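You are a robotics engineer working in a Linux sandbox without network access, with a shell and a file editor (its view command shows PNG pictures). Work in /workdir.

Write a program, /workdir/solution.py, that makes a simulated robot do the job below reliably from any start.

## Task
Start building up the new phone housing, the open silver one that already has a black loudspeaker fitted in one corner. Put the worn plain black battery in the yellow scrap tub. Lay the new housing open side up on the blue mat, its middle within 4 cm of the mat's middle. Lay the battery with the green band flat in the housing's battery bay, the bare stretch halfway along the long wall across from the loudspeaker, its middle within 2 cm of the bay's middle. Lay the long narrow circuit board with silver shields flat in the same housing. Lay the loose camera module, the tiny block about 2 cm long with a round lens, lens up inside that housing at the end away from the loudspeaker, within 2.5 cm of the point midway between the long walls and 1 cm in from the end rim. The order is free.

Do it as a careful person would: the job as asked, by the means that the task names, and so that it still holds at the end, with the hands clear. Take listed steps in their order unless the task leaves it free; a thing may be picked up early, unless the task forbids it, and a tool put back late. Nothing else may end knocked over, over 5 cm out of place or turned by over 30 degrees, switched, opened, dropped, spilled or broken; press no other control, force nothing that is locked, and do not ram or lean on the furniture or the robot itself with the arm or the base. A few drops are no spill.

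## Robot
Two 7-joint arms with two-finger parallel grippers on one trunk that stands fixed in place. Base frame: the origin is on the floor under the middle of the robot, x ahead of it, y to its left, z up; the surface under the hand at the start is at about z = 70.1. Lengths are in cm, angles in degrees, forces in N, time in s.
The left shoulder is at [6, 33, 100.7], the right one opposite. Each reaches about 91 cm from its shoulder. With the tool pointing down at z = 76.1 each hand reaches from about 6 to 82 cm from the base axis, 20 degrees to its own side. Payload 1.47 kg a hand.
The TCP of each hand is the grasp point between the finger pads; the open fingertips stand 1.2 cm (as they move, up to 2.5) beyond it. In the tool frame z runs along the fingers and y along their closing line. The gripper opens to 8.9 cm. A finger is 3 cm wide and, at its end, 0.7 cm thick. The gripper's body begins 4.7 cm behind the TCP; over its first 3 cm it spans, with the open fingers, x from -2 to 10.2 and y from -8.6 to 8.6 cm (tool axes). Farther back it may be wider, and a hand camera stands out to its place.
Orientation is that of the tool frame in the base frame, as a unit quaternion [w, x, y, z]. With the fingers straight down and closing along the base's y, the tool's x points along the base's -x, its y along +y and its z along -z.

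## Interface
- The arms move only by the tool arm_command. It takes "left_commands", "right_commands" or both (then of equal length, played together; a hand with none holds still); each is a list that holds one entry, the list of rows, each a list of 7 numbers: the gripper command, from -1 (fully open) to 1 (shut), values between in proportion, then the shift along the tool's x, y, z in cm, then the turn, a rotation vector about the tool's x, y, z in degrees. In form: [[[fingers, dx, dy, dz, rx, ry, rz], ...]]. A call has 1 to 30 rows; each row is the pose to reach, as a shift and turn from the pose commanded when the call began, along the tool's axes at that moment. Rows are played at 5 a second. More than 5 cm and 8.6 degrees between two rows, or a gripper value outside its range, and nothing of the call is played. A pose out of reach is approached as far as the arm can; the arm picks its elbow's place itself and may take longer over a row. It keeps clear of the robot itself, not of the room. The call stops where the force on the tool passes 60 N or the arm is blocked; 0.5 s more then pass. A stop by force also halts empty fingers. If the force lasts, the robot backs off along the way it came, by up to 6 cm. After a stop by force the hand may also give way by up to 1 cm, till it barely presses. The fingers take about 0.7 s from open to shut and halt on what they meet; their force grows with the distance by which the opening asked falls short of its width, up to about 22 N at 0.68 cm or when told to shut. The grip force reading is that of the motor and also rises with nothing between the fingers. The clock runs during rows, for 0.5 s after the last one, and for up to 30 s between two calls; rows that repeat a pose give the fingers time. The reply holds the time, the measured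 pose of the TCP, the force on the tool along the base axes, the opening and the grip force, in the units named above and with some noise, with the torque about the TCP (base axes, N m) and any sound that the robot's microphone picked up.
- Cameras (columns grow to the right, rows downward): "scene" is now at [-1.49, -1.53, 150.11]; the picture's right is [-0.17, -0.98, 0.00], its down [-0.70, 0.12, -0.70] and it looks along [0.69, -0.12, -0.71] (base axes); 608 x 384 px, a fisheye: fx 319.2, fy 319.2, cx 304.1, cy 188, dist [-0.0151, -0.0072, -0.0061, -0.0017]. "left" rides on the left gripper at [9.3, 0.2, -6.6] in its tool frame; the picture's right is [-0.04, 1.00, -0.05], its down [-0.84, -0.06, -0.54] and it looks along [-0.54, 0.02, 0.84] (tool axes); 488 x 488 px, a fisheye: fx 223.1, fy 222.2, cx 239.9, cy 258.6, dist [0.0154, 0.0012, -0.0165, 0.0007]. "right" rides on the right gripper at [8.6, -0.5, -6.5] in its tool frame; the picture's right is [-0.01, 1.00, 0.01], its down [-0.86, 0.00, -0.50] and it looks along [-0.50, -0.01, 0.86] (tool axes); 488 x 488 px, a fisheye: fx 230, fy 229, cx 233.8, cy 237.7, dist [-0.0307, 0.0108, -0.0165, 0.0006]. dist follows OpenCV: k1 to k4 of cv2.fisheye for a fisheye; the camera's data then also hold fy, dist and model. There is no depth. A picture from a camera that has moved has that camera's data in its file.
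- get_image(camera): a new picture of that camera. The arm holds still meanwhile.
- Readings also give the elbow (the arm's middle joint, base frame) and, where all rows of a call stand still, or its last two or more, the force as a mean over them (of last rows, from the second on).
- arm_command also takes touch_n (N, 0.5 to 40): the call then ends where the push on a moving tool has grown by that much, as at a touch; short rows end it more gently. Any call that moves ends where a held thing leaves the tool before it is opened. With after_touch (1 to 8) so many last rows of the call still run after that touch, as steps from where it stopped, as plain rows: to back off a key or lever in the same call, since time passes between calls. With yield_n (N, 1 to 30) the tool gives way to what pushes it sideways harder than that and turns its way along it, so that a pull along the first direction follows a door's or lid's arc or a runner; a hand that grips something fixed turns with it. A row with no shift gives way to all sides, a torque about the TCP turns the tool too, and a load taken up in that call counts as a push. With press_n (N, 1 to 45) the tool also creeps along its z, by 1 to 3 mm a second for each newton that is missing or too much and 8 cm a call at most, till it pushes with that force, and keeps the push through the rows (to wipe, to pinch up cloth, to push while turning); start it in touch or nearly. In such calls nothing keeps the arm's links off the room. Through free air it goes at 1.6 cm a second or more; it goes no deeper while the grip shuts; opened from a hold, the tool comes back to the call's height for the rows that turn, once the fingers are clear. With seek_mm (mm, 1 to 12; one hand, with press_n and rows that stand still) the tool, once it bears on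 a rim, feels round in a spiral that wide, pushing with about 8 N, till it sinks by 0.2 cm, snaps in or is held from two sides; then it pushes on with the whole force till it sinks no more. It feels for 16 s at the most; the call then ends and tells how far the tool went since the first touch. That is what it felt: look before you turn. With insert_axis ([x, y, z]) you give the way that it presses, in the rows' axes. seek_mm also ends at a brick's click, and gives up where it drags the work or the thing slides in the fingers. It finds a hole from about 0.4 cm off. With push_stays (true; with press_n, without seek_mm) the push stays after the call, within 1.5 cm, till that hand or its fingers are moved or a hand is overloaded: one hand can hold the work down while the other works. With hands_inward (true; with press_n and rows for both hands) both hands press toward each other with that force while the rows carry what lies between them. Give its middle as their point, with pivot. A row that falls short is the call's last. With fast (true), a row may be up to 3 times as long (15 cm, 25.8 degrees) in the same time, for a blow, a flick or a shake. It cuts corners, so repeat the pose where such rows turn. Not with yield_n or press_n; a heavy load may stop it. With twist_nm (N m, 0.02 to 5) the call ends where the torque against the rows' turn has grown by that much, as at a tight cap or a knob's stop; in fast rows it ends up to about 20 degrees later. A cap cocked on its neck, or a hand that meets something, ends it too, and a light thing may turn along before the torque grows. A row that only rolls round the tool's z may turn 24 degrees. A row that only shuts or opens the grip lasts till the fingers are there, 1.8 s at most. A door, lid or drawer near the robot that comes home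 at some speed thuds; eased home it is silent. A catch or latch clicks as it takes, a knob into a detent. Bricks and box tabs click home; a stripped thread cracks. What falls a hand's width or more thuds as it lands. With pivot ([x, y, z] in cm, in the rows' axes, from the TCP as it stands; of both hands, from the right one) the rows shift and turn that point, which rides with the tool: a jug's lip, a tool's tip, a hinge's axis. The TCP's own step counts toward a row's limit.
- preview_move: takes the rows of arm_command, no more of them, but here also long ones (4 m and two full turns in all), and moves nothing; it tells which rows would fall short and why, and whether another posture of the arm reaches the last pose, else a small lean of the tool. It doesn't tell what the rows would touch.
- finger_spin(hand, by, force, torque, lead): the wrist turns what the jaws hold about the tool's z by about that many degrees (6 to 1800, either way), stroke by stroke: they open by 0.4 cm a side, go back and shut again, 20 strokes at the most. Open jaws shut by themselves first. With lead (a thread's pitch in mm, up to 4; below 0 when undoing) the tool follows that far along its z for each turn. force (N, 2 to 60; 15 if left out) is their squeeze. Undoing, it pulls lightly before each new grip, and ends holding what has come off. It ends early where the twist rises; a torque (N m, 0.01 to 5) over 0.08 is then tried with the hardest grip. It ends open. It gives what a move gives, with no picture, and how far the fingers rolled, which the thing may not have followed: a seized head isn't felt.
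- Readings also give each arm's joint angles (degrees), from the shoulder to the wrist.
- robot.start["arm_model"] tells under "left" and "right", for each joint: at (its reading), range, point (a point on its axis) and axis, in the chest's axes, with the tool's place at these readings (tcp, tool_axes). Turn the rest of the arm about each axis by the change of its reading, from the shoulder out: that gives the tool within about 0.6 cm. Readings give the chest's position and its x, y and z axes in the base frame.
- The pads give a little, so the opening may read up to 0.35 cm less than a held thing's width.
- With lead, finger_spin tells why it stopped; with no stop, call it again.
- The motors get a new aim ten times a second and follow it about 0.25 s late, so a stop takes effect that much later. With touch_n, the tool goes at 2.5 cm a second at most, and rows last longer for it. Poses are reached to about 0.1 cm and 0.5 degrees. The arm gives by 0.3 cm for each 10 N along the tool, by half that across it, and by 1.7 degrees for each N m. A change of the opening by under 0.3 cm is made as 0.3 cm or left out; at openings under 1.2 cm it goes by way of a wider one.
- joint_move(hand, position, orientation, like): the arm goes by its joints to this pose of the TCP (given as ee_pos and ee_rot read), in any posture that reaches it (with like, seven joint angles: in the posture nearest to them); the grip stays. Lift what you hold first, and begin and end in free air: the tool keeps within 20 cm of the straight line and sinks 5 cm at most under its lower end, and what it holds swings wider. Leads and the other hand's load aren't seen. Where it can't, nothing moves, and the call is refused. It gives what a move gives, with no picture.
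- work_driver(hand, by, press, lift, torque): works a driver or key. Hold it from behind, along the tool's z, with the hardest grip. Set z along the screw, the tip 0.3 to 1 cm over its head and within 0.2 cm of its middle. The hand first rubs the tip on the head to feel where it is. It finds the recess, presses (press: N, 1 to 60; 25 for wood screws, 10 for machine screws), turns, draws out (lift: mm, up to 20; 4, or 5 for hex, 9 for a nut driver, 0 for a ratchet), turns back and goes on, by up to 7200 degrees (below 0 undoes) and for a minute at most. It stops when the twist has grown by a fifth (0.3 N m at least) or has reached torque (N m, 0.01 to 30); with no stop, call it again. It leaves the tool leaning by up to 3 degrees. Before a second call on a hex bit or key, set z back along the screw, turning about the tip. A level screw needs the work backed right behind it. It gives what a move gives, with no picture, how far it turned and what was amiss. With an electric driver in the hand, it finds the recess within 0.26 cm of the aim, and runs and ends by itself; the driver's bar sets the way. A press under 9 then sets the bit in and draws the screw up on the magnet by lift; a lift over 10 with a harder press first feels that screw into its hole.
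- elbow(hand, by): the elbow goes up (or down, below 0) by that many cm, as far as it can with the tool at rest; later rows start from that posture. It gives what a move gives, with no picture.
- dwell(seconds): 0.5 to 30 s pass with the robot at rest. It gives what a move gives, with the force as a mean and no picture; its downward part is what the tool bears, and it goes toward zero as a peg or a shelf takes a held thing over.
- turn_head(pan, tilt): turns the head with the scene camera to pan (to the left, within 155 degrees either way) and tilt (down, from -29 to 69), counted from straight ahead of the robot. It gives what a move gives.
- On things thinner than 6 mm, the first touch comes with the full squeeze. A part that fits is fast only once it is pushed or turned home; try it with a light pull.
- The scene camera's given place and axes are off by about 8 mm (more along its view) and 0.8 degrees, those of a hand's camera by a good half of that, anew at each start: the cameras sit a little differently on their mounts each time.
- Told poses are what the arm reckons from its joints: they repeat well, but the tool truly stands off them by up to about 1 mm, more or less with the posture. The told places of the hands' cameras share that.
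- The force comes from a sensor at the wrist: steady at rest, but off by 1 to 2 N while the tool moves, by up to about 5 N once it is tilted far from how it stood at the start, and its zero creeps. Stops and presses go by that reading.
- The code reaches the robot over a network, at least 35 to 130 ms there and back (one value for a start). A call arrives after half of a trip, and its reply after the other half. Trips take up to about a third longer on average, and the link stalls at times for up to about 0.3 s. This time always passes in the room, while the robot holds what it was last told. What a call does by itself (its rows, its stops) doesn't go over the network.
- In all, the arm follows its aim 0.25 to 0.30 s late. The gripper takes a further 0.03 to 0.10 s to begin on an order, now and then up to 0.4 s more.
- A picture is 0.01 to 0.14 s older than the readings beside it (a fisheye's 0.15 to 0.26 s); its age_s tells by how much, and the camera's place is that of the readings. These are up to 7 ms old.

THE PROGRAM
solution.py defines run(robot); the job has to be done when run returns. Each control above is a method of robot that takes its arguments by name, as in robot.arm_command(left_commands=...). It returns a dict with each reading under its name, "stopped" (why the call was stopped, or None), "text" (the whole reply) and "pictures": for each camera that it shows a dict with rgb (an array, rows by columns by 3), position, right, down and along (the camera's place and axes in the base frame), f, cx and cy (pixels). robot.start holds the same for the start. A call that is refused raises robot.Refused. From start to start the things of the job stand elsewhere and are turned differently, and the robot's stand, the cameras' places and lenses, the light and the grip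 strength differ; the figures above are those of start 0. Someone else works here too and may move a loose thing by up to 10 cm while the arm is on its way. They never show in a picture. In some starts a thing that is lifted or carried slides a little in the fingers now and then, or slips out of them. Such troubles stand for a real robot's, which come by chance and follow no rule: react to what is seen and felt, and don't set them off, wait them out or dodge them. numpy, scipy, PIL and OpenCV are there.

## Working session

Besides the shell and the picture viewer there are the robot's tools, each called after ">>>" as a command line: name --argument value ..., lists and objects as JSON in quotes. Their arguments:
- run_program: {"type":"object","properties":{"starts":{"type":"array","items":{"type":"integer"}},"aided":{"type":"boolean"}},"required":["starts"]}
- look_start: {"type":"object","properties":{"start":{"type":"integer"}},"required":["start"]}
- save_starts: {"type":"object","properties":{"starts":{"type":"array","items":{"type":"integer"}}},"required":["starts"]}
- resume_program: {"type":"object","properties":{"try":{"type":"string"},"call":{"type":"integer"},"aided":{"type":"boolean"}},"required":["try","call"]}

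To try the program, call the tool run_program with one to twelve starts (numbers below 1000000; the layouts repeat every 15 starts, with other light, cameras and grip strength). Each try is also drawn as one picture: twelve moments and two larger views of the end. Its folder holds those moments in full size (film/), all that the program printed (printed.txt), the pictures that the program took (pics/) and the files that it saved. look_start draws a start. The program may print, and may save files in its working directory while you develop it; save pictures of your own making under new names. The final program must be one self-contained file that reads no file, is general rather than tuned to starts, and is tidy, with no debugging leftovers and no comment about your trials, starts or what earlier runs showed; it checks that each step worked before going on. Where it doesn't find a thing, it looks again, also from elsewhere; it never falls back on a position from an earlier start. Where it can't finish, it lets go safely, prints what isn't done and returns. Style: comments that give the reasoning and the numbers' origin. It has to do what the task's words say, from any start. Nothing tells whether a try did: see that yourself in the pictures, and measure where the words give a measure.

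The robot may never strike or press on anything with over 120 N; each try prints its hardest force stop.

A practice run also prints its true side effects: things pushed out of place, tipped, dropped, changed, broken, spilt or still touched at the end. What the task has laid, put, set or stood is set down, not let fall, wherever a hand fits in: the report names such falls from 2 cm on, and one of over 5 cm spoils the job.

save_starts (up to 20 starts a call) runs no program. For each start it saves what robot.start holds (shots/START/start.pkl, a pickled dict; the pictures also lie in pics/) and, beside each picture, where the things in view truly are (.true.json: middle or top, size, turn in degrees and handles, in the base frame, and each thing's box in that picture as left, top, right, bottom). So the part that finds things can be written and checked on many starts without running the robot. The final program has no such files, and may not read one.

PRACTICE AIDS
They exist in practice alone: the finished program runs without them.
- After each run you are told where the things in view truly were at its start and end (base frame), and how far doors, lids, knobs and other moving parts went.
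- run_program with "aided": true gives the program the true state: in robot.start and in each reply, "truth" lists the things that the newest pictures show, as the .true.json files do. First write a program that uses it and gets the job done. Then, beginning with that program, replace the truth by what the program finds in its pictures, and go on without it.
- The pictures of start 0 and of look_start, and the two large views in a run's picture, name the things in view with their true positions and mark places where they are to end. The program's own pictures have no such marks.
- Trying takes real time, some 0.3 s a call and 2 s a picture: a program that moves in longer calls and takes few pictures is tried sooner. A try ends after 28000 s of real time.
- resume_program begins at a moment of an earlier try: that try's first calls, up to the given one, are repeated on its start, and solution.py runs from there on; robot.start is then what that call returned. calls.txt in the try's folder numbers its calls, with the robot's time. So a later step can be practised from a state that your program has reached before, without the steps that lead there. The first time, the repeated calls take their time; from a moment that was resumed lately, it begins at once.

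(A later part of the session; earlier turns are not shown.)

```bash
cd /workdir && cat src/30_job.py
```

```text
# ---------------------------------------------------------------------------- inside the housing

FLOOR = 0.06       # top of the housing's floor (felt)
WALL = 0.66        # top of its walls (felt)
BAY = (-0.67, 1.25)       # middle of the bare stretch across from the loudspeaker
MODULE_SPOT = (6.9, 0.0)  # midway between the long walls, 1 cm in from the end rim

# Where the parts go (u, v, yaws), sharing out the play evenly. The board's strip runs from the
# loudspeaker along that wall and its head across the end. The module lies crosswise between
# that head and the battery, 1.9 cm from its spot: nearer to it, screw bosses would tilt it.
SLOTS = {MODULE: (5.0, -0.05, (90, -90)), BOARD: (2.25, -1.42, (0,)), NEW_BATTERY: (-1.0, 1.15, (0, 180))}

# What a part must not lie on (u0, u1, v0, v1): four walls, loudspeaker and charging board.
FITTINGS = ((-30, 30, 3.6, 30), (-30, 30, -30, -3.6), (7.45, 30, -30, 30), (-30, -6.4, -30, 30),
            (-7.6, -3.05, -3.6, -1.45))


def slots(part, housing):
    u, v, yaws = SLOTS[part]
    return [housing @ level(u, v, FLOOR, yaw) for yaw in yaws]


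def rectangle(pose, u0, u1, v0, v1):
    return apply(pose, [[u0, v0, 0], [u1, v0, 0], [u1, v1, 0], [u0, v1, 0]])[:, :2].astype(np.float32)


def footprint(part, pose, inset=0.0):
    return [rectangle(pose, p.u0 + inset, p.u1 - inset, p.v0 + inset, p.v1 - inset)
            for p in part.drawing if p.foot == 0]


def overlap(these, those):
    return any(cv2.intersectConvexConvex(a, b)[0] > 1e-3 for a in these for b in those)


def inside(points, pose, length, width):
    local = apply(np.linalg.inv(pose), points)
    return (np.abs(local[..., 0]) < length / 2) & (np.abs(local[..., 1]) < width / 2)


# --------------------------------------------------------------------------------------- job

BENCH_GUESS = 70.1    # as told, give or take about 1 cm; only to begin looking and feeling
MAT_THICKNESS = 0.25  # felt
SURE = {HOUSING: 0.5, BOARD: 0.6, MODULE: 0.7, NEW_BATTERY: 0.75, WORN_BATTERY: 0.75}

# Survey views for the left hand, mirrored for the right: the camera's place from the mat's
# middle, heading and lean. They cover the bench, and their widely differing headings and leans
# are what shows up a camera's mounting error.
SURVEY = ((0, 15, 28, -10, 25), (24, 12, 27, -10, 35), (10, 8, 22, 55, 5),
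          (10, 0, 24, -80, 10), (6, 10, 22, -140, 0), (26, 0, 26, -20, 35))


class Job:
    def __init__(self, robot):
        self.robot = robot
        self.arms = [Arm(robot, "left"), Arm(robot, "right")]
        self.bench = BENCH_GUESS
        self.mat = self.mat_size = self.tub = self.tub_size = None
        self.overview = []     # the survey's views
        self.close = None      # (place, views) of the last close look, till something is touched
        self.seen = {}         # part: where it was last seen or let go
        self.bad_grips = []    # (part, pose, grip) that didn't hold
        self.load = None       # (arm, part, grip, tool in the part's frame, where it was taken)

    # ........................................................................ getting about

    @property
    def clear_height(self):
        """Empty fingers travel over the tub, the tallest thing among the parts."""
        return self.bench + TUB_HEIGHT + 2.2

    def nearest_arm(self, place):
        return min(self.arms, key=lambda arm: np.linalg.norm(place_of(place) - arm.shoulder))

    def park(self, arm):
        if apart(arm.tool, arm.rest) > 2:
            arm.rise(self.clear_height)
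            arm.move(arm.rest)

    def travel(self, arm, tool, opening):
        """Brings an empty hand to a pose, or over it if it lies low."""
        for other in self.arms:
            if other is not arm:
                self.park(other)
        arm.rise(self.clear_height)
        if apart(arm.tool, tool) > 12:
            arm.lift_elbow()
        arm.asked = opening
        arm.move(raised(tool, max(0, self.clear_height - tip_height(tool, opening))))

    # .............................................................................. looking

    def prepare(self):
        for arm in self.arms:
            arm.draw_back()
        for arm in self.arms:
            arm.unfold()
        for scene in self.look_about():
            found = find_mat([scene], BENCH_GUESS)
            if found:
                break
        else:
            raise Setback("the blue mat isn't to be seen")
        self.mat, *self.mat_size = found
        self.feel_mat(scene)
        for shift in (0, 4, -4):
            self.survey(shift)
            mounts = calibrate(self.overview, self.mat @ level(9, 0),
                               lambda points: ~self.on_mat(points, -3), self.bench)
            if mounts:
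                break
        else:
            raise Setback("the hand cameras' pictures don't agree")
        for arm in self.arms:
            arm.mount = mounts[arm.side]
        self.mat, *self.mat_size = find_mat(self.overview, self.mat[2, 3]) or (self.mat, *self.mat_size)

    def feel_mat(self, scene):
        spot = self.free_places(self.clutter([scene]), 8, 8)[0]
        arm = self.nearest_arm(spot)
        tool = spot @ holding(Grip(0, 0, 0, 2), 0, 0)
        self.travel(arm, raised(tool, 8), 2)
        if arm.feel(raised(tool, 1.5), beyond=3.5) < -3.3:
            raise Setback("the mat isn't to be felt")
        self.mat[2, 3] = tip_height(arm.tool, arm.opening)
        self.bench = self.mat[2, 3] - MAT_THICKNESS

    def survey(self, shift):
        self.overview = []
        for arm in self.arms:
            for x, y, z, heading, lean in SURVEY:
                eye = apply(self.mat, [x + shift, (y + shift) * arm.outward, z])
                self.travel(arm, arm.viewpoint(eye, self.clear_height, heading * arm.outward, lean), WIDEST)
                self.overview.append(arm.picture())

    def look_about(self):
        """The head camera's views of the bench, past the resting hands."""
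        for pan, tilt in ((0, 52), (25, 58), (-25, 58)):
            for arm in self.arms:
                self.park(arm)
            self.robot.turn_head(pan=pan, tilt=tilt)
            self.robot.dwell(seconds=0.5)
            yield View("scene", self.robot.get_image(camera="scene")["pictures"]["scene"])

    def look_down(self, place, height):
        arm = self.nearest_arm(place)
        self.travel(arm, arm.viewpoint(place_of(place) + height * UP, self.clear_height), WIDEST)
        return arm.picture()

    def look_closely(self, place, tolerance=6):
        """Two views from 17 cm up and 7 cm apart, which also tell height and tilt."""
        if self.close is None or apart(self.close[0], place) > tolerance:
            arm = self.nearest_arm(place)
            ahead = turn(arm.radial(place) * UP)[:, 0]
            views = [self.look_down(level(*(2.5 * ahead)) @ place, 17)]
            arm.move(level(*(-7 * ahead)) @ arm.tool)
            self.close = place, views + [arm.picture()]
        return self.close[1]

    def on_mat(self, points, inset=0.0):
        return inside(points, self.mat, *(size - 2 * inset for size in self.mat_size))

    def clutter(self, views):
        """Points on and round the mat that aren't bare mat."""
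        points = apply(self.mat, Sheet(self.mat_size[0] + 30, self.mat_size[1] + 30, 0.25).points)
        taken = (colour_share(is_blue, views, points) < 0.5).astype(np.uint8)
        return points[cv2.morphologyEx(taken, cv2.MORPH_OPEN, np.ones((2, 2), np.uint8)) > 0]

    def free_places(self, clutter, length, width, yaws=(0,), reach=20):
        """Poses on the mat with the least clutter in a box of this size, middlemost first."""
        steps = np.linspace(-reach, reach, 21 if reach > 5 else 5)
        places = [self.mat @ level(x, y, 0, yaw) for x, y in sorted(product(steps, steps), key=np.linalg.norm)
                  for yaw in yaws if np.hypot(x, y) <= reach]
        near = clutter[self.on_mat(clutter, -2)]
        counts = [inside(near, place, length, width).sum() if self.on_mat(place_of(place)) else np.inf
                  for place in places]
        return [place for place, count in zip(places, counts) if count <= min(counts) + 2]

    def candidates(self, part, views, centre, length, width):
        """Poses worth a closer look. A part may lie up to 3 cm up, on the tool case's lid."""
        for height in (3, 0, 1.5) if centre[2, 3] > self.bench + 1.5 else (0, 3, 1.5):
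            plane = level(*centre[:2, 3], self.mat[2, 3] + height)
            for score, pose in search(part, views, plane, length, width, 60 if part is MODULE else 4):
                if score > 0.7 * SURE[part] and has_marks(part, views, pose):
                    yield pose

    def leads(self, part):
        """Places to look for a part: where it was, round that, then all over the bench."""
        everywhere = self.mat @ level(14, -4, 3 * (part is HOUSING)), 66, 84
        if part in self.seen:
            last = self.seen[part]
            yield last
            yield from islice(self.candidates(part, [self.look_down(last, 25)], last, 32, 32), 2)
        else:
            yield from islice(self.candidates(part, self.overview, *everywhere), 3)
        self.survey(3)
        self.close = None
        yield from islice(self.candidates(part, self.overview, *everywhere), 4)

    def measure(self, part, lead):
        """The part's pose from a close look at a place, or None if it isn't near there."""
        views = self.look_closely(lead)
        for guess in self.candidates(part, views, lead, 20, 20):
            score, pose = fit(part, views, guess, LEVEL)
            if part is not MODULE:
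                tilted_score, tilted = fit(part, views, pose, FREE)
                if tilt_of(tilted) > (1 if part is HOUSING else 4.5):  # less is lost in the noise
                    score, pose = tilted_score, tilted
            if score > SURE[part] and has_marks(part, views, pose) and pose[2, 3] > self.bench - 0.5:
                return pose
        return None

    def locate(self, part):
        for lead in self.leads(part):
            pose = self.measure(part, lead)
            if pose is not None and apart(pose, self.close[0]) > 6:
                pose = self.measure(part, pose)
            if pose is not None:
                self.seen[part] = pose
                return pose
        raise Lost(f"{part.name} isn't to be found")

    def tub_leads(self):
        if self.tub is not None:
            yield self.tub
        for scene in self.look_about():
            for pose, _, _ in find_tubs([scene], level(65, 0, self.bench), 130, slack=7)[:2]:
                yield pose

    def locate_tub(self):
        for lead in self.tub_leads():
            for _ in range(3):
                found = find_tubs(self.look_closely(lead, 1.5), lead, 40, slack=3)
                if not found:
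                    break
                if apart(found[0][0], lead) < 1.5:  # else look again: from aside it seems too wide
                    self.tub, *self.tub_size = found[0]
                    return
                lead = found[0][0]
        raise Lost("the yellow tub isn't to be found")

    # .............................................................................. judging

    def lies_right(self, part, pose):
        if part is WORN_BATTERY:
            corners = apply(pose, list(product((-5, 5), (-2.1, 2.1), (0,))))
            return inside(corners, self.tub, *self.tub_size).all() and corners[:, 2].max() < self.bench + 3
        if part is HOUSING:  # 4 cm are allowed; 1 cm is kept for the error of the mat's middle
            return apart(pose, self.mat) < 3 and tilt_of(pose) < 3 and pose[2, 3] < self.mat[2, 3] + 0.4
        housing = self.seen[HOUSING]
        local = within(housing, pose)
        taken = [rectangle(np.eye(4), *fitting) for fitting in FITTINGS]
        for other in SLOTS:
            if other is not part:  # where it lies if it is in already, else where it is to go
                place = self.seen[other] if self.in_housing(other) else slots(other, housing)[0]
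                taken += footprint(other, within(housing, place))
        if overlap(footprint(part, local, inset=0.08), taken) or tilt_of(local) > 7 or local[2, 3] > 0.45:
            return False
        if part is MODULE:  # 2.5 cm and 2 cm are allowed, less a margin for measuring
            return apart(local, level(*MODULE_SPOT)) < 2.3
        return part is BOARD or apart(local, level(*BAY)) < 1.7

    def in_housing(self, part):
        return part in self.seen and inside(place_of(self.seen[part]), self.seen[HOUSING],
                                            HOUSING.length, HOUSING.width)

    # ............................................................................. handling

    def plan(self, part, pose, goals, grips):
        """The easiest (arm, grip, tool in the part's frame, goal) that reaches both ends.
        Leaning the hand gains up to 12 cm of reach, but holds a thin part by less of the pads."""
        bad = [grip for thing, where, grip in self.bad_grips if thing is part and apart(where, pose) < 0.7]
        best, least = None, np.inf
        for (rank, grip), flip, lean, arm in product(enumerate(grips), (0, 180), (0, *range(10, 41, 5)), self.arms):
            hold = holding(grip, flip, lean)
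            effort = 12 * rank + lean + max(arm.strain(raised(pose @ hold, up)) for up in (0, 7))
            if grip not in bad and effort < least:
                for goal in goals:
                    total = effort + max(arm.strain(raised(goal @ hold, up)) for up in (0, 7)) + apart(goal, goals[0])
                    if total < least:
                        best, least = (arm, grip, hold, goal), total
        return best

    def pick(self, arm, part, pose, grip, hold):
        """The parts are 2 to 7 mm thick, so the open fingers first touch what the part lies on."""
        wide = min(grip.width + (0.8 if part is BOARD else 1.1), WIDEST)
        growth = fingertip(grip.width) - fingertip(wide)  # the tips come forward as they close
        down = pose @ hold @ level(0, 0, growth)
        above = level(*(2 * pose[:3, 2])) @ down
        self.travel(arm, above, wide)
        self.close = None
        blocked = arm.feel(above) > 0.3
        if not blocked:
            score, now = fit(part, [arm.picture()], pose, LYING)
            if score < 0.6 * SURE[part] or apart(now, pose) > 0.5:
                raise Setback(f"{part.name} is no longer where it was seen")
        self.bad_grips.append((part, pose, grip))
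        if blocked or arm.feel(down, beyond=0.35) > part.height + 0.1:
            raise Setback(f"a finger met something beside {part.name}")
        arm.move(raised(arm.tool @ level(0, 0, -growth), 0.02))
        arm.set_opening(max(grip.width - 0.8, 0))  # 0.7 cm short gives the full squeeze
        if abs(arm.opening - grip.width) > 0.3:
            arm.set_opening(wide)
            raise Setback(f"the fingers didn't close on {part.name}")
        self.bad_grips.pop()
        self.load = arm, part, grip, hold, pose

    def check_load(self):
        arm, part, grip, hold, _ = self.load
        now = arm.tool @ np.linalg.inv(hold)
        self.seen[part] = level(*now[:2, 3], self.mat[2, 3], yaw_of(now))
        if arm.opening < grip.width - 0.4:
            self.load = None
            raise Setback(f"{part.name} slipped out of the fingers")

    def carry(self, goal, height):
        """Takes the load over `goal` with its underside at `height`."""
        arm, _, _, hold, _ = self.load
        try:
            for pose, stride in ((arm.tool @ np.linalg.inv(hold), 1.0), (goal, 2.0)):
                arm.move(raised(pose, height - pose[2, 3]) @ hold, stride)
        finally:
            self.check_load()

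    def look_at_load(self, view):
        """Allows for the load having slid along the pads or swung between them."""
        arm, part, grip, hold, origin = self.load
        if part is MODULE:  # the fingers hide it; it has the most play, and is checked once laid
            return
        expected = arm.tool @ np.linalg.inv(hold)
        along, across = turn(grip.yaw * UP).T[:2]
        pivot = np.array([grip.u, grip.v, part.height / 2])
        freedom = np.array([[*along, 0, 0, 0], [*np.cross(pivot, across), *across]])
        starts = [expected @ frame(pivot + slid * along, turn(swung * across)) @ level(*-pivot)
                  for slid, swung in product((0, -0.6, 0.6, -1.2, 1.2), (0, -8, 8))]
        score, pose = max((fit(part, [view], start, freedom) for start in starts), key=lambda found: found[0])
        change = within(expected, pose)
        if score > 0.7 * SURE[part] and (apart(pose, expected) > 0.2 or tilt_of(change) > 2.5):
            self.load = arm, part, grip, within(pose, arm.tool), origin

    def still_there(self, part, view):
        """Whether the tub or the housing under the load is where it was measured."""
        arm, _, _, hold, _ = self.load
        if part is WORN_BATTERY:
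            shown = (view.clear > 0) & ~silhouette(view, arm.tool @ np.linalg.inv(hold), 10.6, 4.8, 0.4)
            expected = silhouette(view, self.tub, *self.tub_size, TUB_HEIGHT) & shown
            floor = silhouette(view, self.tub, *self.tub_size, 0)  # glare can bleach it
            near = silhouette(view, self.tub, *np.add(self.tub_size, 4), TUB_HEIGHT)
            yellow = is_yellow(view.rgb) & shown & near
            return (yellow & expected & ~floor).sum() > 0.55 * ((yellow | expected) & ~floor).sum()
        score, now = fit(HOUSING, [view], self.seen[HOUSING], LYING)
        return score > 0.25 and apart(now, self.seen[HOUSING]) < 0.4

    def lower(self, goal, gap, beyond=0.3):
        """Lowers the load till it or a finger bears, and lets go if that is within `gap` of `goal`."""
        arm, part, grip, hold, _ = self.load
        short = arm.feel(goal @ hold, beyond)
        self.check_load()
        if short > gap:
            raise Setback(f"something is in the way of {part.name}")
        arm.move(raised(arm.tool, 0.04))  # so that the opening fingers drag nothing along
        arm.set_opening(grip.width + 0.5)
        self.load = None
        arm.rise(self.clear_height)

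    def put_back(self):
        """Lays a load that can't be delivered where it was taken: that place is known to be free."""
        arm, _, _, hold, origin = self.load
        now = (arm.tool @ np.linalg.inv(hold))[2, 3]
        over_tub = self.tub is not None and apart(arm.tool, self.tub) < 12
        self.carry(origin, max(now + 0.5, origin[2, 3] + 0.8, self.bench + (TUB_HEIGHT + 0.9 if over_tub else 3.7)))
        self.lower(origin, np.inf)

    def deliver(self, part, goal, height):
        """The last stretch: over the goal, a look at the load and at what is under it, and down."""
        arm = self.load[0]
        self.carry(goal, height)
        hover = raised(goal, 1.1 if part is not WORN_BATTERY else height - goal[2, 3])
        if height > hover[2, 3] + 0.3:
            arm.feel(hover @ self.load[3])
        self.check_load()
        view = arm.picture()
        self.look_at_load(view)
        if part is not HOUSING and not self.still_there(part, view):
            raise Setback(f"the place for {part.name} has moved")
        self.carry(hover, hover[2, 3])
        if part is WORN_BATTERY:
            # The knuckles, 4 cm up the fingers, would jam in the rim if they went to the floor.
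            self.lower(raised(goal, 1.0), 0.8, beyond=0)
        else:
            # Beside a wall there is no room for a finger: it comes to rest on the wall's top.
            self.lower(goal, WALL + 0.4)

    def slide(self, part, pose, goal):
        """Moves a part without lifting it, by pressing lightly on its top."""
        middle = part.grips[0]
        plan = self.plan(part, pose, [goal], [Grip(middle.u, middle.v, yaw, 0) for yaw in (0, 45, 90, 135)])
        if plan is None:
            raise Lost(f"{part.name} is out of reach")
        arm, _, hold, _ = plan
        top = raised(level(*place_of(pose), yaw_of(pose)), part.height)
        self.travel(arm, top @ hold, 0)
        self.close = None
        if abs(arm.feel(top @ hold, beyond=0.6)) > 0.5:
            raise Setback(f"the top of {part.name} isn't where it was seen")
        end = goal @ hold
        arm.move(raised(end, arm.tool[2, 3] - end[2, 3]), stride=0.15, press_n=3)
        self.seen[part] = goal
        arm.rise(self.clear_height)

    def bring(self, part, pose):
        """One move of a part toward its place: straight there if it can be, else by way of the mat."""
        clutter = self.mat_clutter(part, pose) if part in (HOUSING, MODULE) else None
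        if part is WORN_BATTERY:
            goals = [self.tub @ level(0, 0, 0.15, yaw) for yaw in (0, 180)]
        elif part is HOUSING:  # along the mat, both hands reach it whichever way a part points
            goals = self.free_places(clutter, 17, 11, (90, 75, 105), reach=2)
        else:
            goals = slots(part, self.seen[HOUSING])
            nearest = min(goals, key=lambda goal: abs(yaw_of(within(goal, pose))))
            if part is not MODULE and apart(pose, nearest) < 1.2 and abs(yaw_of(within(nearest, pose))) < 12:
                return self.slide(part, pose, nearest)
        # Carried low, a part that slips comes to no harm: just over the 3 cm of the tool case
        # and the small pots, over the tub's rim only where it has to, and lower over bare mat.
        height = max(self.bench + 3.7, pose[2, 3] + 0.8)
        direct = self.plan(part, pose, goals, part.grips[:3])
        if direct:
            *taking, goal = direct
            way = place_of(goal) - place_of(pose)
            lane = level(*(place_of(pose) + way / 2), bearing(way)), np.linalg.norm(way) + 2, 5
            if part is WORN_BATTERY:
                height = self.bench + TUB_HEIGHT + 0.9
            elif part is MODULE and np.sum(inside(clutter, *lane) & ~inside(clutter, self.seen[HOUSING], 17.5, 9.5)) < 8:
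                height = self.mat[2, 3] + FLOOR + 1.1
            self.pick(taking[0], part, pose, *taking[1:])
            return self.deliver(part, goal, height)
        places = self.free_places(self.mat_clutter(part, pose), part.length + 2, part.width + 5, (0, 90, 180, 270))
        staged = self.plan(part, pose, places[:60], part.grips)
        if staged:
            *taking, goal = staged
            self.pick(taking[0], part, pose, *taking[1:])
            self.carry(goal, height)
            return self.lower(goal, 1.0)
        arm = self.nearest_arm(pose)
        return self.slide(part, pose, level(*(turn(arm.radial(pose) * UP) @ [-3.5, 0, 0])) @ pose)

    def mat_clutter(self, part, pose):
        clutter = self.clutter([self.look_down(self.mat, 30)])
        return clutter[~inside(clutter, pose, part.length + 1.5, part.width + 1.5)]

    # ............................................................................ the whole

    def settle(self, part):
        """Moves a part till it is seen lying right. Gives whether it had to be touched."""
        for attempt in range(10):
            try:
                if part is WORN_BATTERY:
                    self.locate_tub()
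                elif part is not HOUSING and not self.lies_right(HOUSING, self.locate(HOUSING)):
                    self.settle(HOUSING)
                pose = self.locate(part)
                if self.lies_right(part, pose):
                    return attempt > 0
                self.bring(part, pose)
            except (Setback, self.robot.Refused) as setback:
                print(f"Trying again: {setback}")
                self.close = None
                self.free_hands()
        raise Lost(f"{part.name} wouldn't come to lie right")

    def free_hands(self):
        try:
            if self.load:
                self.put_back()
        except (Setback, self.robot.Refused):
            if self.load:  # it can't go back either: set it down where it is
                self.lower(self.seen[self.load[1]], np.inf, beyond=0.6)


class Lost(Exception):
    """A step can't be done."""


STEPS = {WORN_BATTERY: "putting the worn battery in the scrap tub",
         HOUSING: "laying the new housing on the mat",
         MODULE: "laying the camera module in the housing",
         BOARD: "laying the circuit board in the housing",
         NEW_BATTERY: "laying the new battery in its bay"}


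def run(robot):
    job = Job(robot)
    undone = dict.fromkeys(STEPS, "not begun")
    try:
        job.prepare()
        # A step can disturb an earlier one, so all are gone through till none needs a move.
        for _ in range(3):
            touched = False
            for part in STEPS:
                try:
                    touched |= job.settle(part)
                    undone.pop(part, None)
                except Lost as why:
                    undone[part] = why
            if not touched:
                break
    except (Setback, robot.Refused) as why:
        print(f"Stopping: {why}")
    finally:
        with suppress(Setback, robot.Refused):
            job.free_hands()
        for arm in job.arms:
            with suppress(Setback, robot.Refused):
                job.park(arm)
    for part, why in undone.items():
        print(f"Not done: {STEPS[part]} ({why})")
    if not undone:
        print("Done: all five parts were seen in their places.")
```

```bash
cd /workdir && cat src/90_dev.py dev/build.sh dev/ed.py dev/old.py dev/rec.py; ls runs dev
```

```text
# ======== dev recorder ========
import pickle as _pk, time as _tm, traceback as _tb
_LOG=open('log.txt','w'); _T={}; _S={'n':0,'calls':0,'t':0,'last':None}
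np.set_printoptions(precision=2,suppress=True,linewidth=220)
_NM={HOUSING:'new phone housing',BOARD:'logic board',MODULE:'camera module',NEW_BATTERY:'new phone battery',WORN_BATTERY:'worn phone battery'}
def _f(x):
    if isinstance(x,np.ndarray) and x.shape==(4,4): return '<%.2f %.2f %.2f y%.1f t%.1f>'%(*x[:3,3],yaw_of(x),min(tilt_of(x),180-tilt_of(x)))
    if isinstance(x,np.ndarray): return str(x) if x.size<14 else f'arr{x.shape}'
    if isinstance(x,(float,np.floating)): return '%.2f'%x
    if isinstance(x,Part): return x.name[4:]
    if isinstance(x,Grip): return f'G({x.u},{x.v},{x.yaw},{x.width})'
    if isinstance(x,Arm): return x.side
    if isinstance(x,View): return f'v{getattr(x,"n","?")}'
    if isinstance(x,Job): return ''
    if isinstance(x,dict): return '{'+' '.join(f'{_f(k)}:{_f(v)}' for k,v in x.items())+'}'
    if isinstance(x,(list,tuple)): return '['+' '.join(_f(y) for y in x[:5])+(' ..' if len(x)>5 else '')+']'
    if callable(x): return 'fn'
    return str(x)
def _log(*a): print('%3d %5.1f'%(_S['calls'],_S['t']),*map(_f,a),file=_LOG,flush=True)
def _tp(name):
    t=_T.get(name)
    if t and 'centre' in t: return level(t['centre'][0],t['centre'][1],t['centre'][2]-t['size'][2]/2,t['yaw']+90)
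def _err(part,P):
    T=_tp(_NM.get(part))
    if T is None or P is None: return ''
    d=within(T,P); return 'ERR %s yaw %.1f truetilt %s'%(d[:3,3],wrap(2*yaw_of(d))/2,_T[_NM[part]].get('tilt'))
class _Proxy:
    def __init__(s,r): s._r=r; s.start=r.start; s.Refused=r.Refused; _S['last']=r.start
    def __getattr__(s,k):
        fn=getattr(s._r,k)
        def call(**kw):
            try: r=fn(**kw)
            except s._r.Refused as e: _log('REFUSED',k,str(e)); raise
            _S['calls']+=1
            for t in r.get('truth') or []: _T[t['name']]=t
            if 'left_ee_pos' in r: _S['last']=r; _S['t']=r['t']
            ex=[l for l in r['text'].split('\n') if l and not l.startswith(('left_','right_','chest','head','t:','taken')) and 'allow' not in l and 'as much as was asked' not in l]
            if k=='get_image':
                c=kw['camera']; p=dict(r['pictures'][c]); p['cam']=c; p['truth']=dict(_T); L=_S['last']
                if c!='scene':
                    w,x,y,z=L[c+'_ee_rot']; p['tool']=(np.array(L[c+'_ee_pos']),Rotation.from_quat([x,y,z,w]).as_matrix()); p['opening']=L[c+'_opening']
                p['rgb']=cv2.imencode('.png',np.ascontiguousarray(p['rgb']))[1]
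                _pk.dump(p,open(f'p{_S["n"]:03d}_{c}.pkl','wb')); _S['n']+=1
            elif k!='dwell':
                h=kw.get('hand') or ('left' if 'left_commands' in kw else 'right')
                _log('      .',k[:5],h[0],np.array(r[h+'_ee_pos']),'o',r[h+'_opening'],'F',np.array(r[h+'_ft_force']),'el',np.array(r[h+'_elbow']).round(),'J',np.array(r[h+'_joint angles']).round().astype(int))
            if ex: _log('   !',' | '.join(ex)[:200])
            return r
        return call
def _wrap(owner,name,pre=False):
    fn=owner[name] if isinstance(owner,dict) else getattr(owner,name,None)
    if fn is None: return
    def w(*a,**k):
        if pre: _log('>',name,*a,*k.values())
        t=_tm.process_time(); r=fn(*a,**k)
        if name=='picture': r.n=_S['n']-1; return r
        if name=='calibrate' and r: _pk.dump(r,open('mounts.pkl','wb'))
        if name=='fit':
            if len(a[3])==2: _S.setdefault('inhand',[]).append(r); return r
            _log('   fit',a[0],a[1],len(a[3]),'->',r,'moved %.2f'%apart(a[2],r[1]),_err(a[0],r[1])); return r
        if name=='look_at_load':
            if _S.get('inhand'):
                b=max(_S.pop('inhand'),key=lambda x:x[0]); _log('   inhand',a[1],b[0],'change',within(_S['exp'],b[1]),_err(_S['part'],b[1]),'| nominal',_err(_S['part'],_S['exp']))
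            return r
        if name=='lies_right' and a[1] in SLOTS:
            H,P=_tp(_NM[HOUSING]),_tp(_NM[a[1]])
            _log('= lies_right',a[1],r,'local',within(a[0].seen[HOUSING],a[2]),'true',within(H,P) if H is not None and P is not None else '',_T.get(_NM[a[1]],{}).get('tilt')); return r
        if not pre: _log('=',name,*a,'->',r,'(%.1fs)'%(_tm.process_time()-t),_err(a[1],r) if name=='locate' else '')
        return r
    def w2(job,*a,**k):
        l=job.load; l=l if isinstance(l,tuple) else (l.arm,l.part,l.grip,l.hold)
        _S['exp']=l[0].tool@np.linalg.inv(l[3]); _S['part']=l[1]; return w(job,*a,**k)
    if isinstance(owner,dict): owner[name]=w
    else: setattr(owner,name,w2 if name=='look_at_load' else w)
for _n in ('fit','calibrate','find_mat','find_tubs'): _wrap(globals(),_n)
for _n in ('locate','lies_right','plan','still_there','look_at_load'): _wrap(Job,_n)
for _n in ('settle','pick','carry','lower','slide','put_back','survey','roll'): _wrap(Job,_n,True)
for _n in ('feel','picture'): _wrap(Arm,_n)
_run=run
def run(robot):
    import builtins
    def pr(*a,**k):
        builtins.print(*a,**k)
        if 'file' not in k: _log('PRINT',*a)
    globals()['print']=pr
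    try: globals().get('_test',_run)(_Proxy(robot))
    except Exception: _log(_tb.format_exc()); raise
    _log('END pics',_S['n'],'cpu',_tm.process_time(),{k:_T[k] for k in ('blue silicone mat','scrap tub') if k in _T})
#!/bin/bash
# build.sh [dev [extra.py]]
cd /workdir; cat src/[0-8]*.py > solution.py
if [ "$1" = dev ]; then cat src/90_dev.py $2 >> solution.py; fi
python3 -m py_compile solution.py && wc -l solution.py
def sub(p,a,b,n=1):
    p='/workdir/src/'+p; s=open(p).read()
    assert s.count(a)>=1,(p,a); assert n==0 or s.count(a)==n,(p,a,s.count(a))
    open(p,'w').write(s.replace(a,b))
def span(p,a,z,b):
    """replace from a up to (not including) z"""
    p='/workdir/src/'+p; s=open(p).read(); assert s.count(a)==1,(a,s.count(a)); i=s.index(a); j=s.index(z,i+1) if z else len(s)
    open(p,'w').write(s[:i]+b+s[j:])
V,T,A,J='10_vision.py','12_things.py','20_arms.py','30_job.py'
import sys,pickle,glob,importlib.util,numpy as np,cv2,time
sys.path.insert(0,'/workdir/dev')
from mont import mont
import types
S=types.ModuleType('S'); sys.modules['S']=S
exec(compile(''.join(open(f).read() for f in sorted(glob.glob('/workdir/src/[0-8]*.py'))),'sol','exec'),S.__dict__)
F=pickle.load(open('/workdir/dev/fix005.pkl','rb'))
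np.set_printoptions(precision=2,suppress=True,linewidth=200)
NAMES={'new phone housing':S.HOUSING,'logic board':S.BOARD,'camera module':S.MODULE,'new phone battery':S.NEW_BATTERY,'worn phone battery':S.WORN_BATTERY}
def pics(run,pat='*'): return [pickle.load(open(f,'rb')) for f in sorted(glob.glob(f'/workdir/runs/{run}/p[0-9]*_{pat}.pkl'))]
def view(p,run):
    v=S.View(p['cam'],p); v.mount(F[run][p['cam']])
    if p['cam']!='scene': v.hide_gripper(S.frame(*p['tool']),p.get('opening',8.87))
    return v
def tpose(t):
    c=t['centre']; return S.level(c[0],c[1],c[2]-t['size'][2]/2,t['yaw']+90)
def err(T,P,sym=False):
    d=S.within(T,P); y=S.yaw_of(d)
    return np.r_[d[:3,3],S.wrap(2*y)/2 if sym else y,S.tilt_of(d)]
from old import *
import os
def load(run,n):
    p=pickle.load(open(glob.glob(f'/workdir/runs/{run}/p{n:03d}_*.pkl')[0],'rb')); p['rgb']=cv2.imdecode(p['rgb'],1); return p
def V(run,n):
    p=load(run,n); v=S.View(p['cam'],p); v.p=p; v.n=n
    if p['cam']!='scene':
        f=f'/workdir/runs/{run}/mounts.pkl'
        if os.path.exists(f): v.mount(pickle.load(open(f,'rb'))[p['cam']])
        v.tool=S.frame(*p['tool']); v.hide_gripper(v.tool,p['opening'])
    return v
if __name__=='__main__':  # rec.py cols scale run:n,n ...
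    ims=[];lab=[]
    for a in sys.argv[3:]:
        r,ns=a.split(':')
        for n in ns.split(','): ims.append(load(r,int(n))['rgb'][:,:,::-1].copy()); lab.append(r+':'+n)
    mont(ims,int(sys.argv[1]),'/workdir/view/a.png',float(sys.argv[2]),lab)
dev:
build.sh
cal.py
ed.py
fix005.pkl
geo.py
lib0.py
mech.py
mont.py
old.py
ortho1.py
rec.py
t2.py
t3.py
t4.py
t5.py
t_fit.py
t_search.py
truth.py

runs:
002_start0
004_start12
004_start25
004_start37
004_start6
004_start8
004_start9
005_start0
005_start1
005_start2
005_start3
005_start4
005_start5
005_start6
005_start7
006_start0
006_start12
006_start2
006_start8
007_start0
007_start8
008_start0
008_start8
009_start1
009_start2
```

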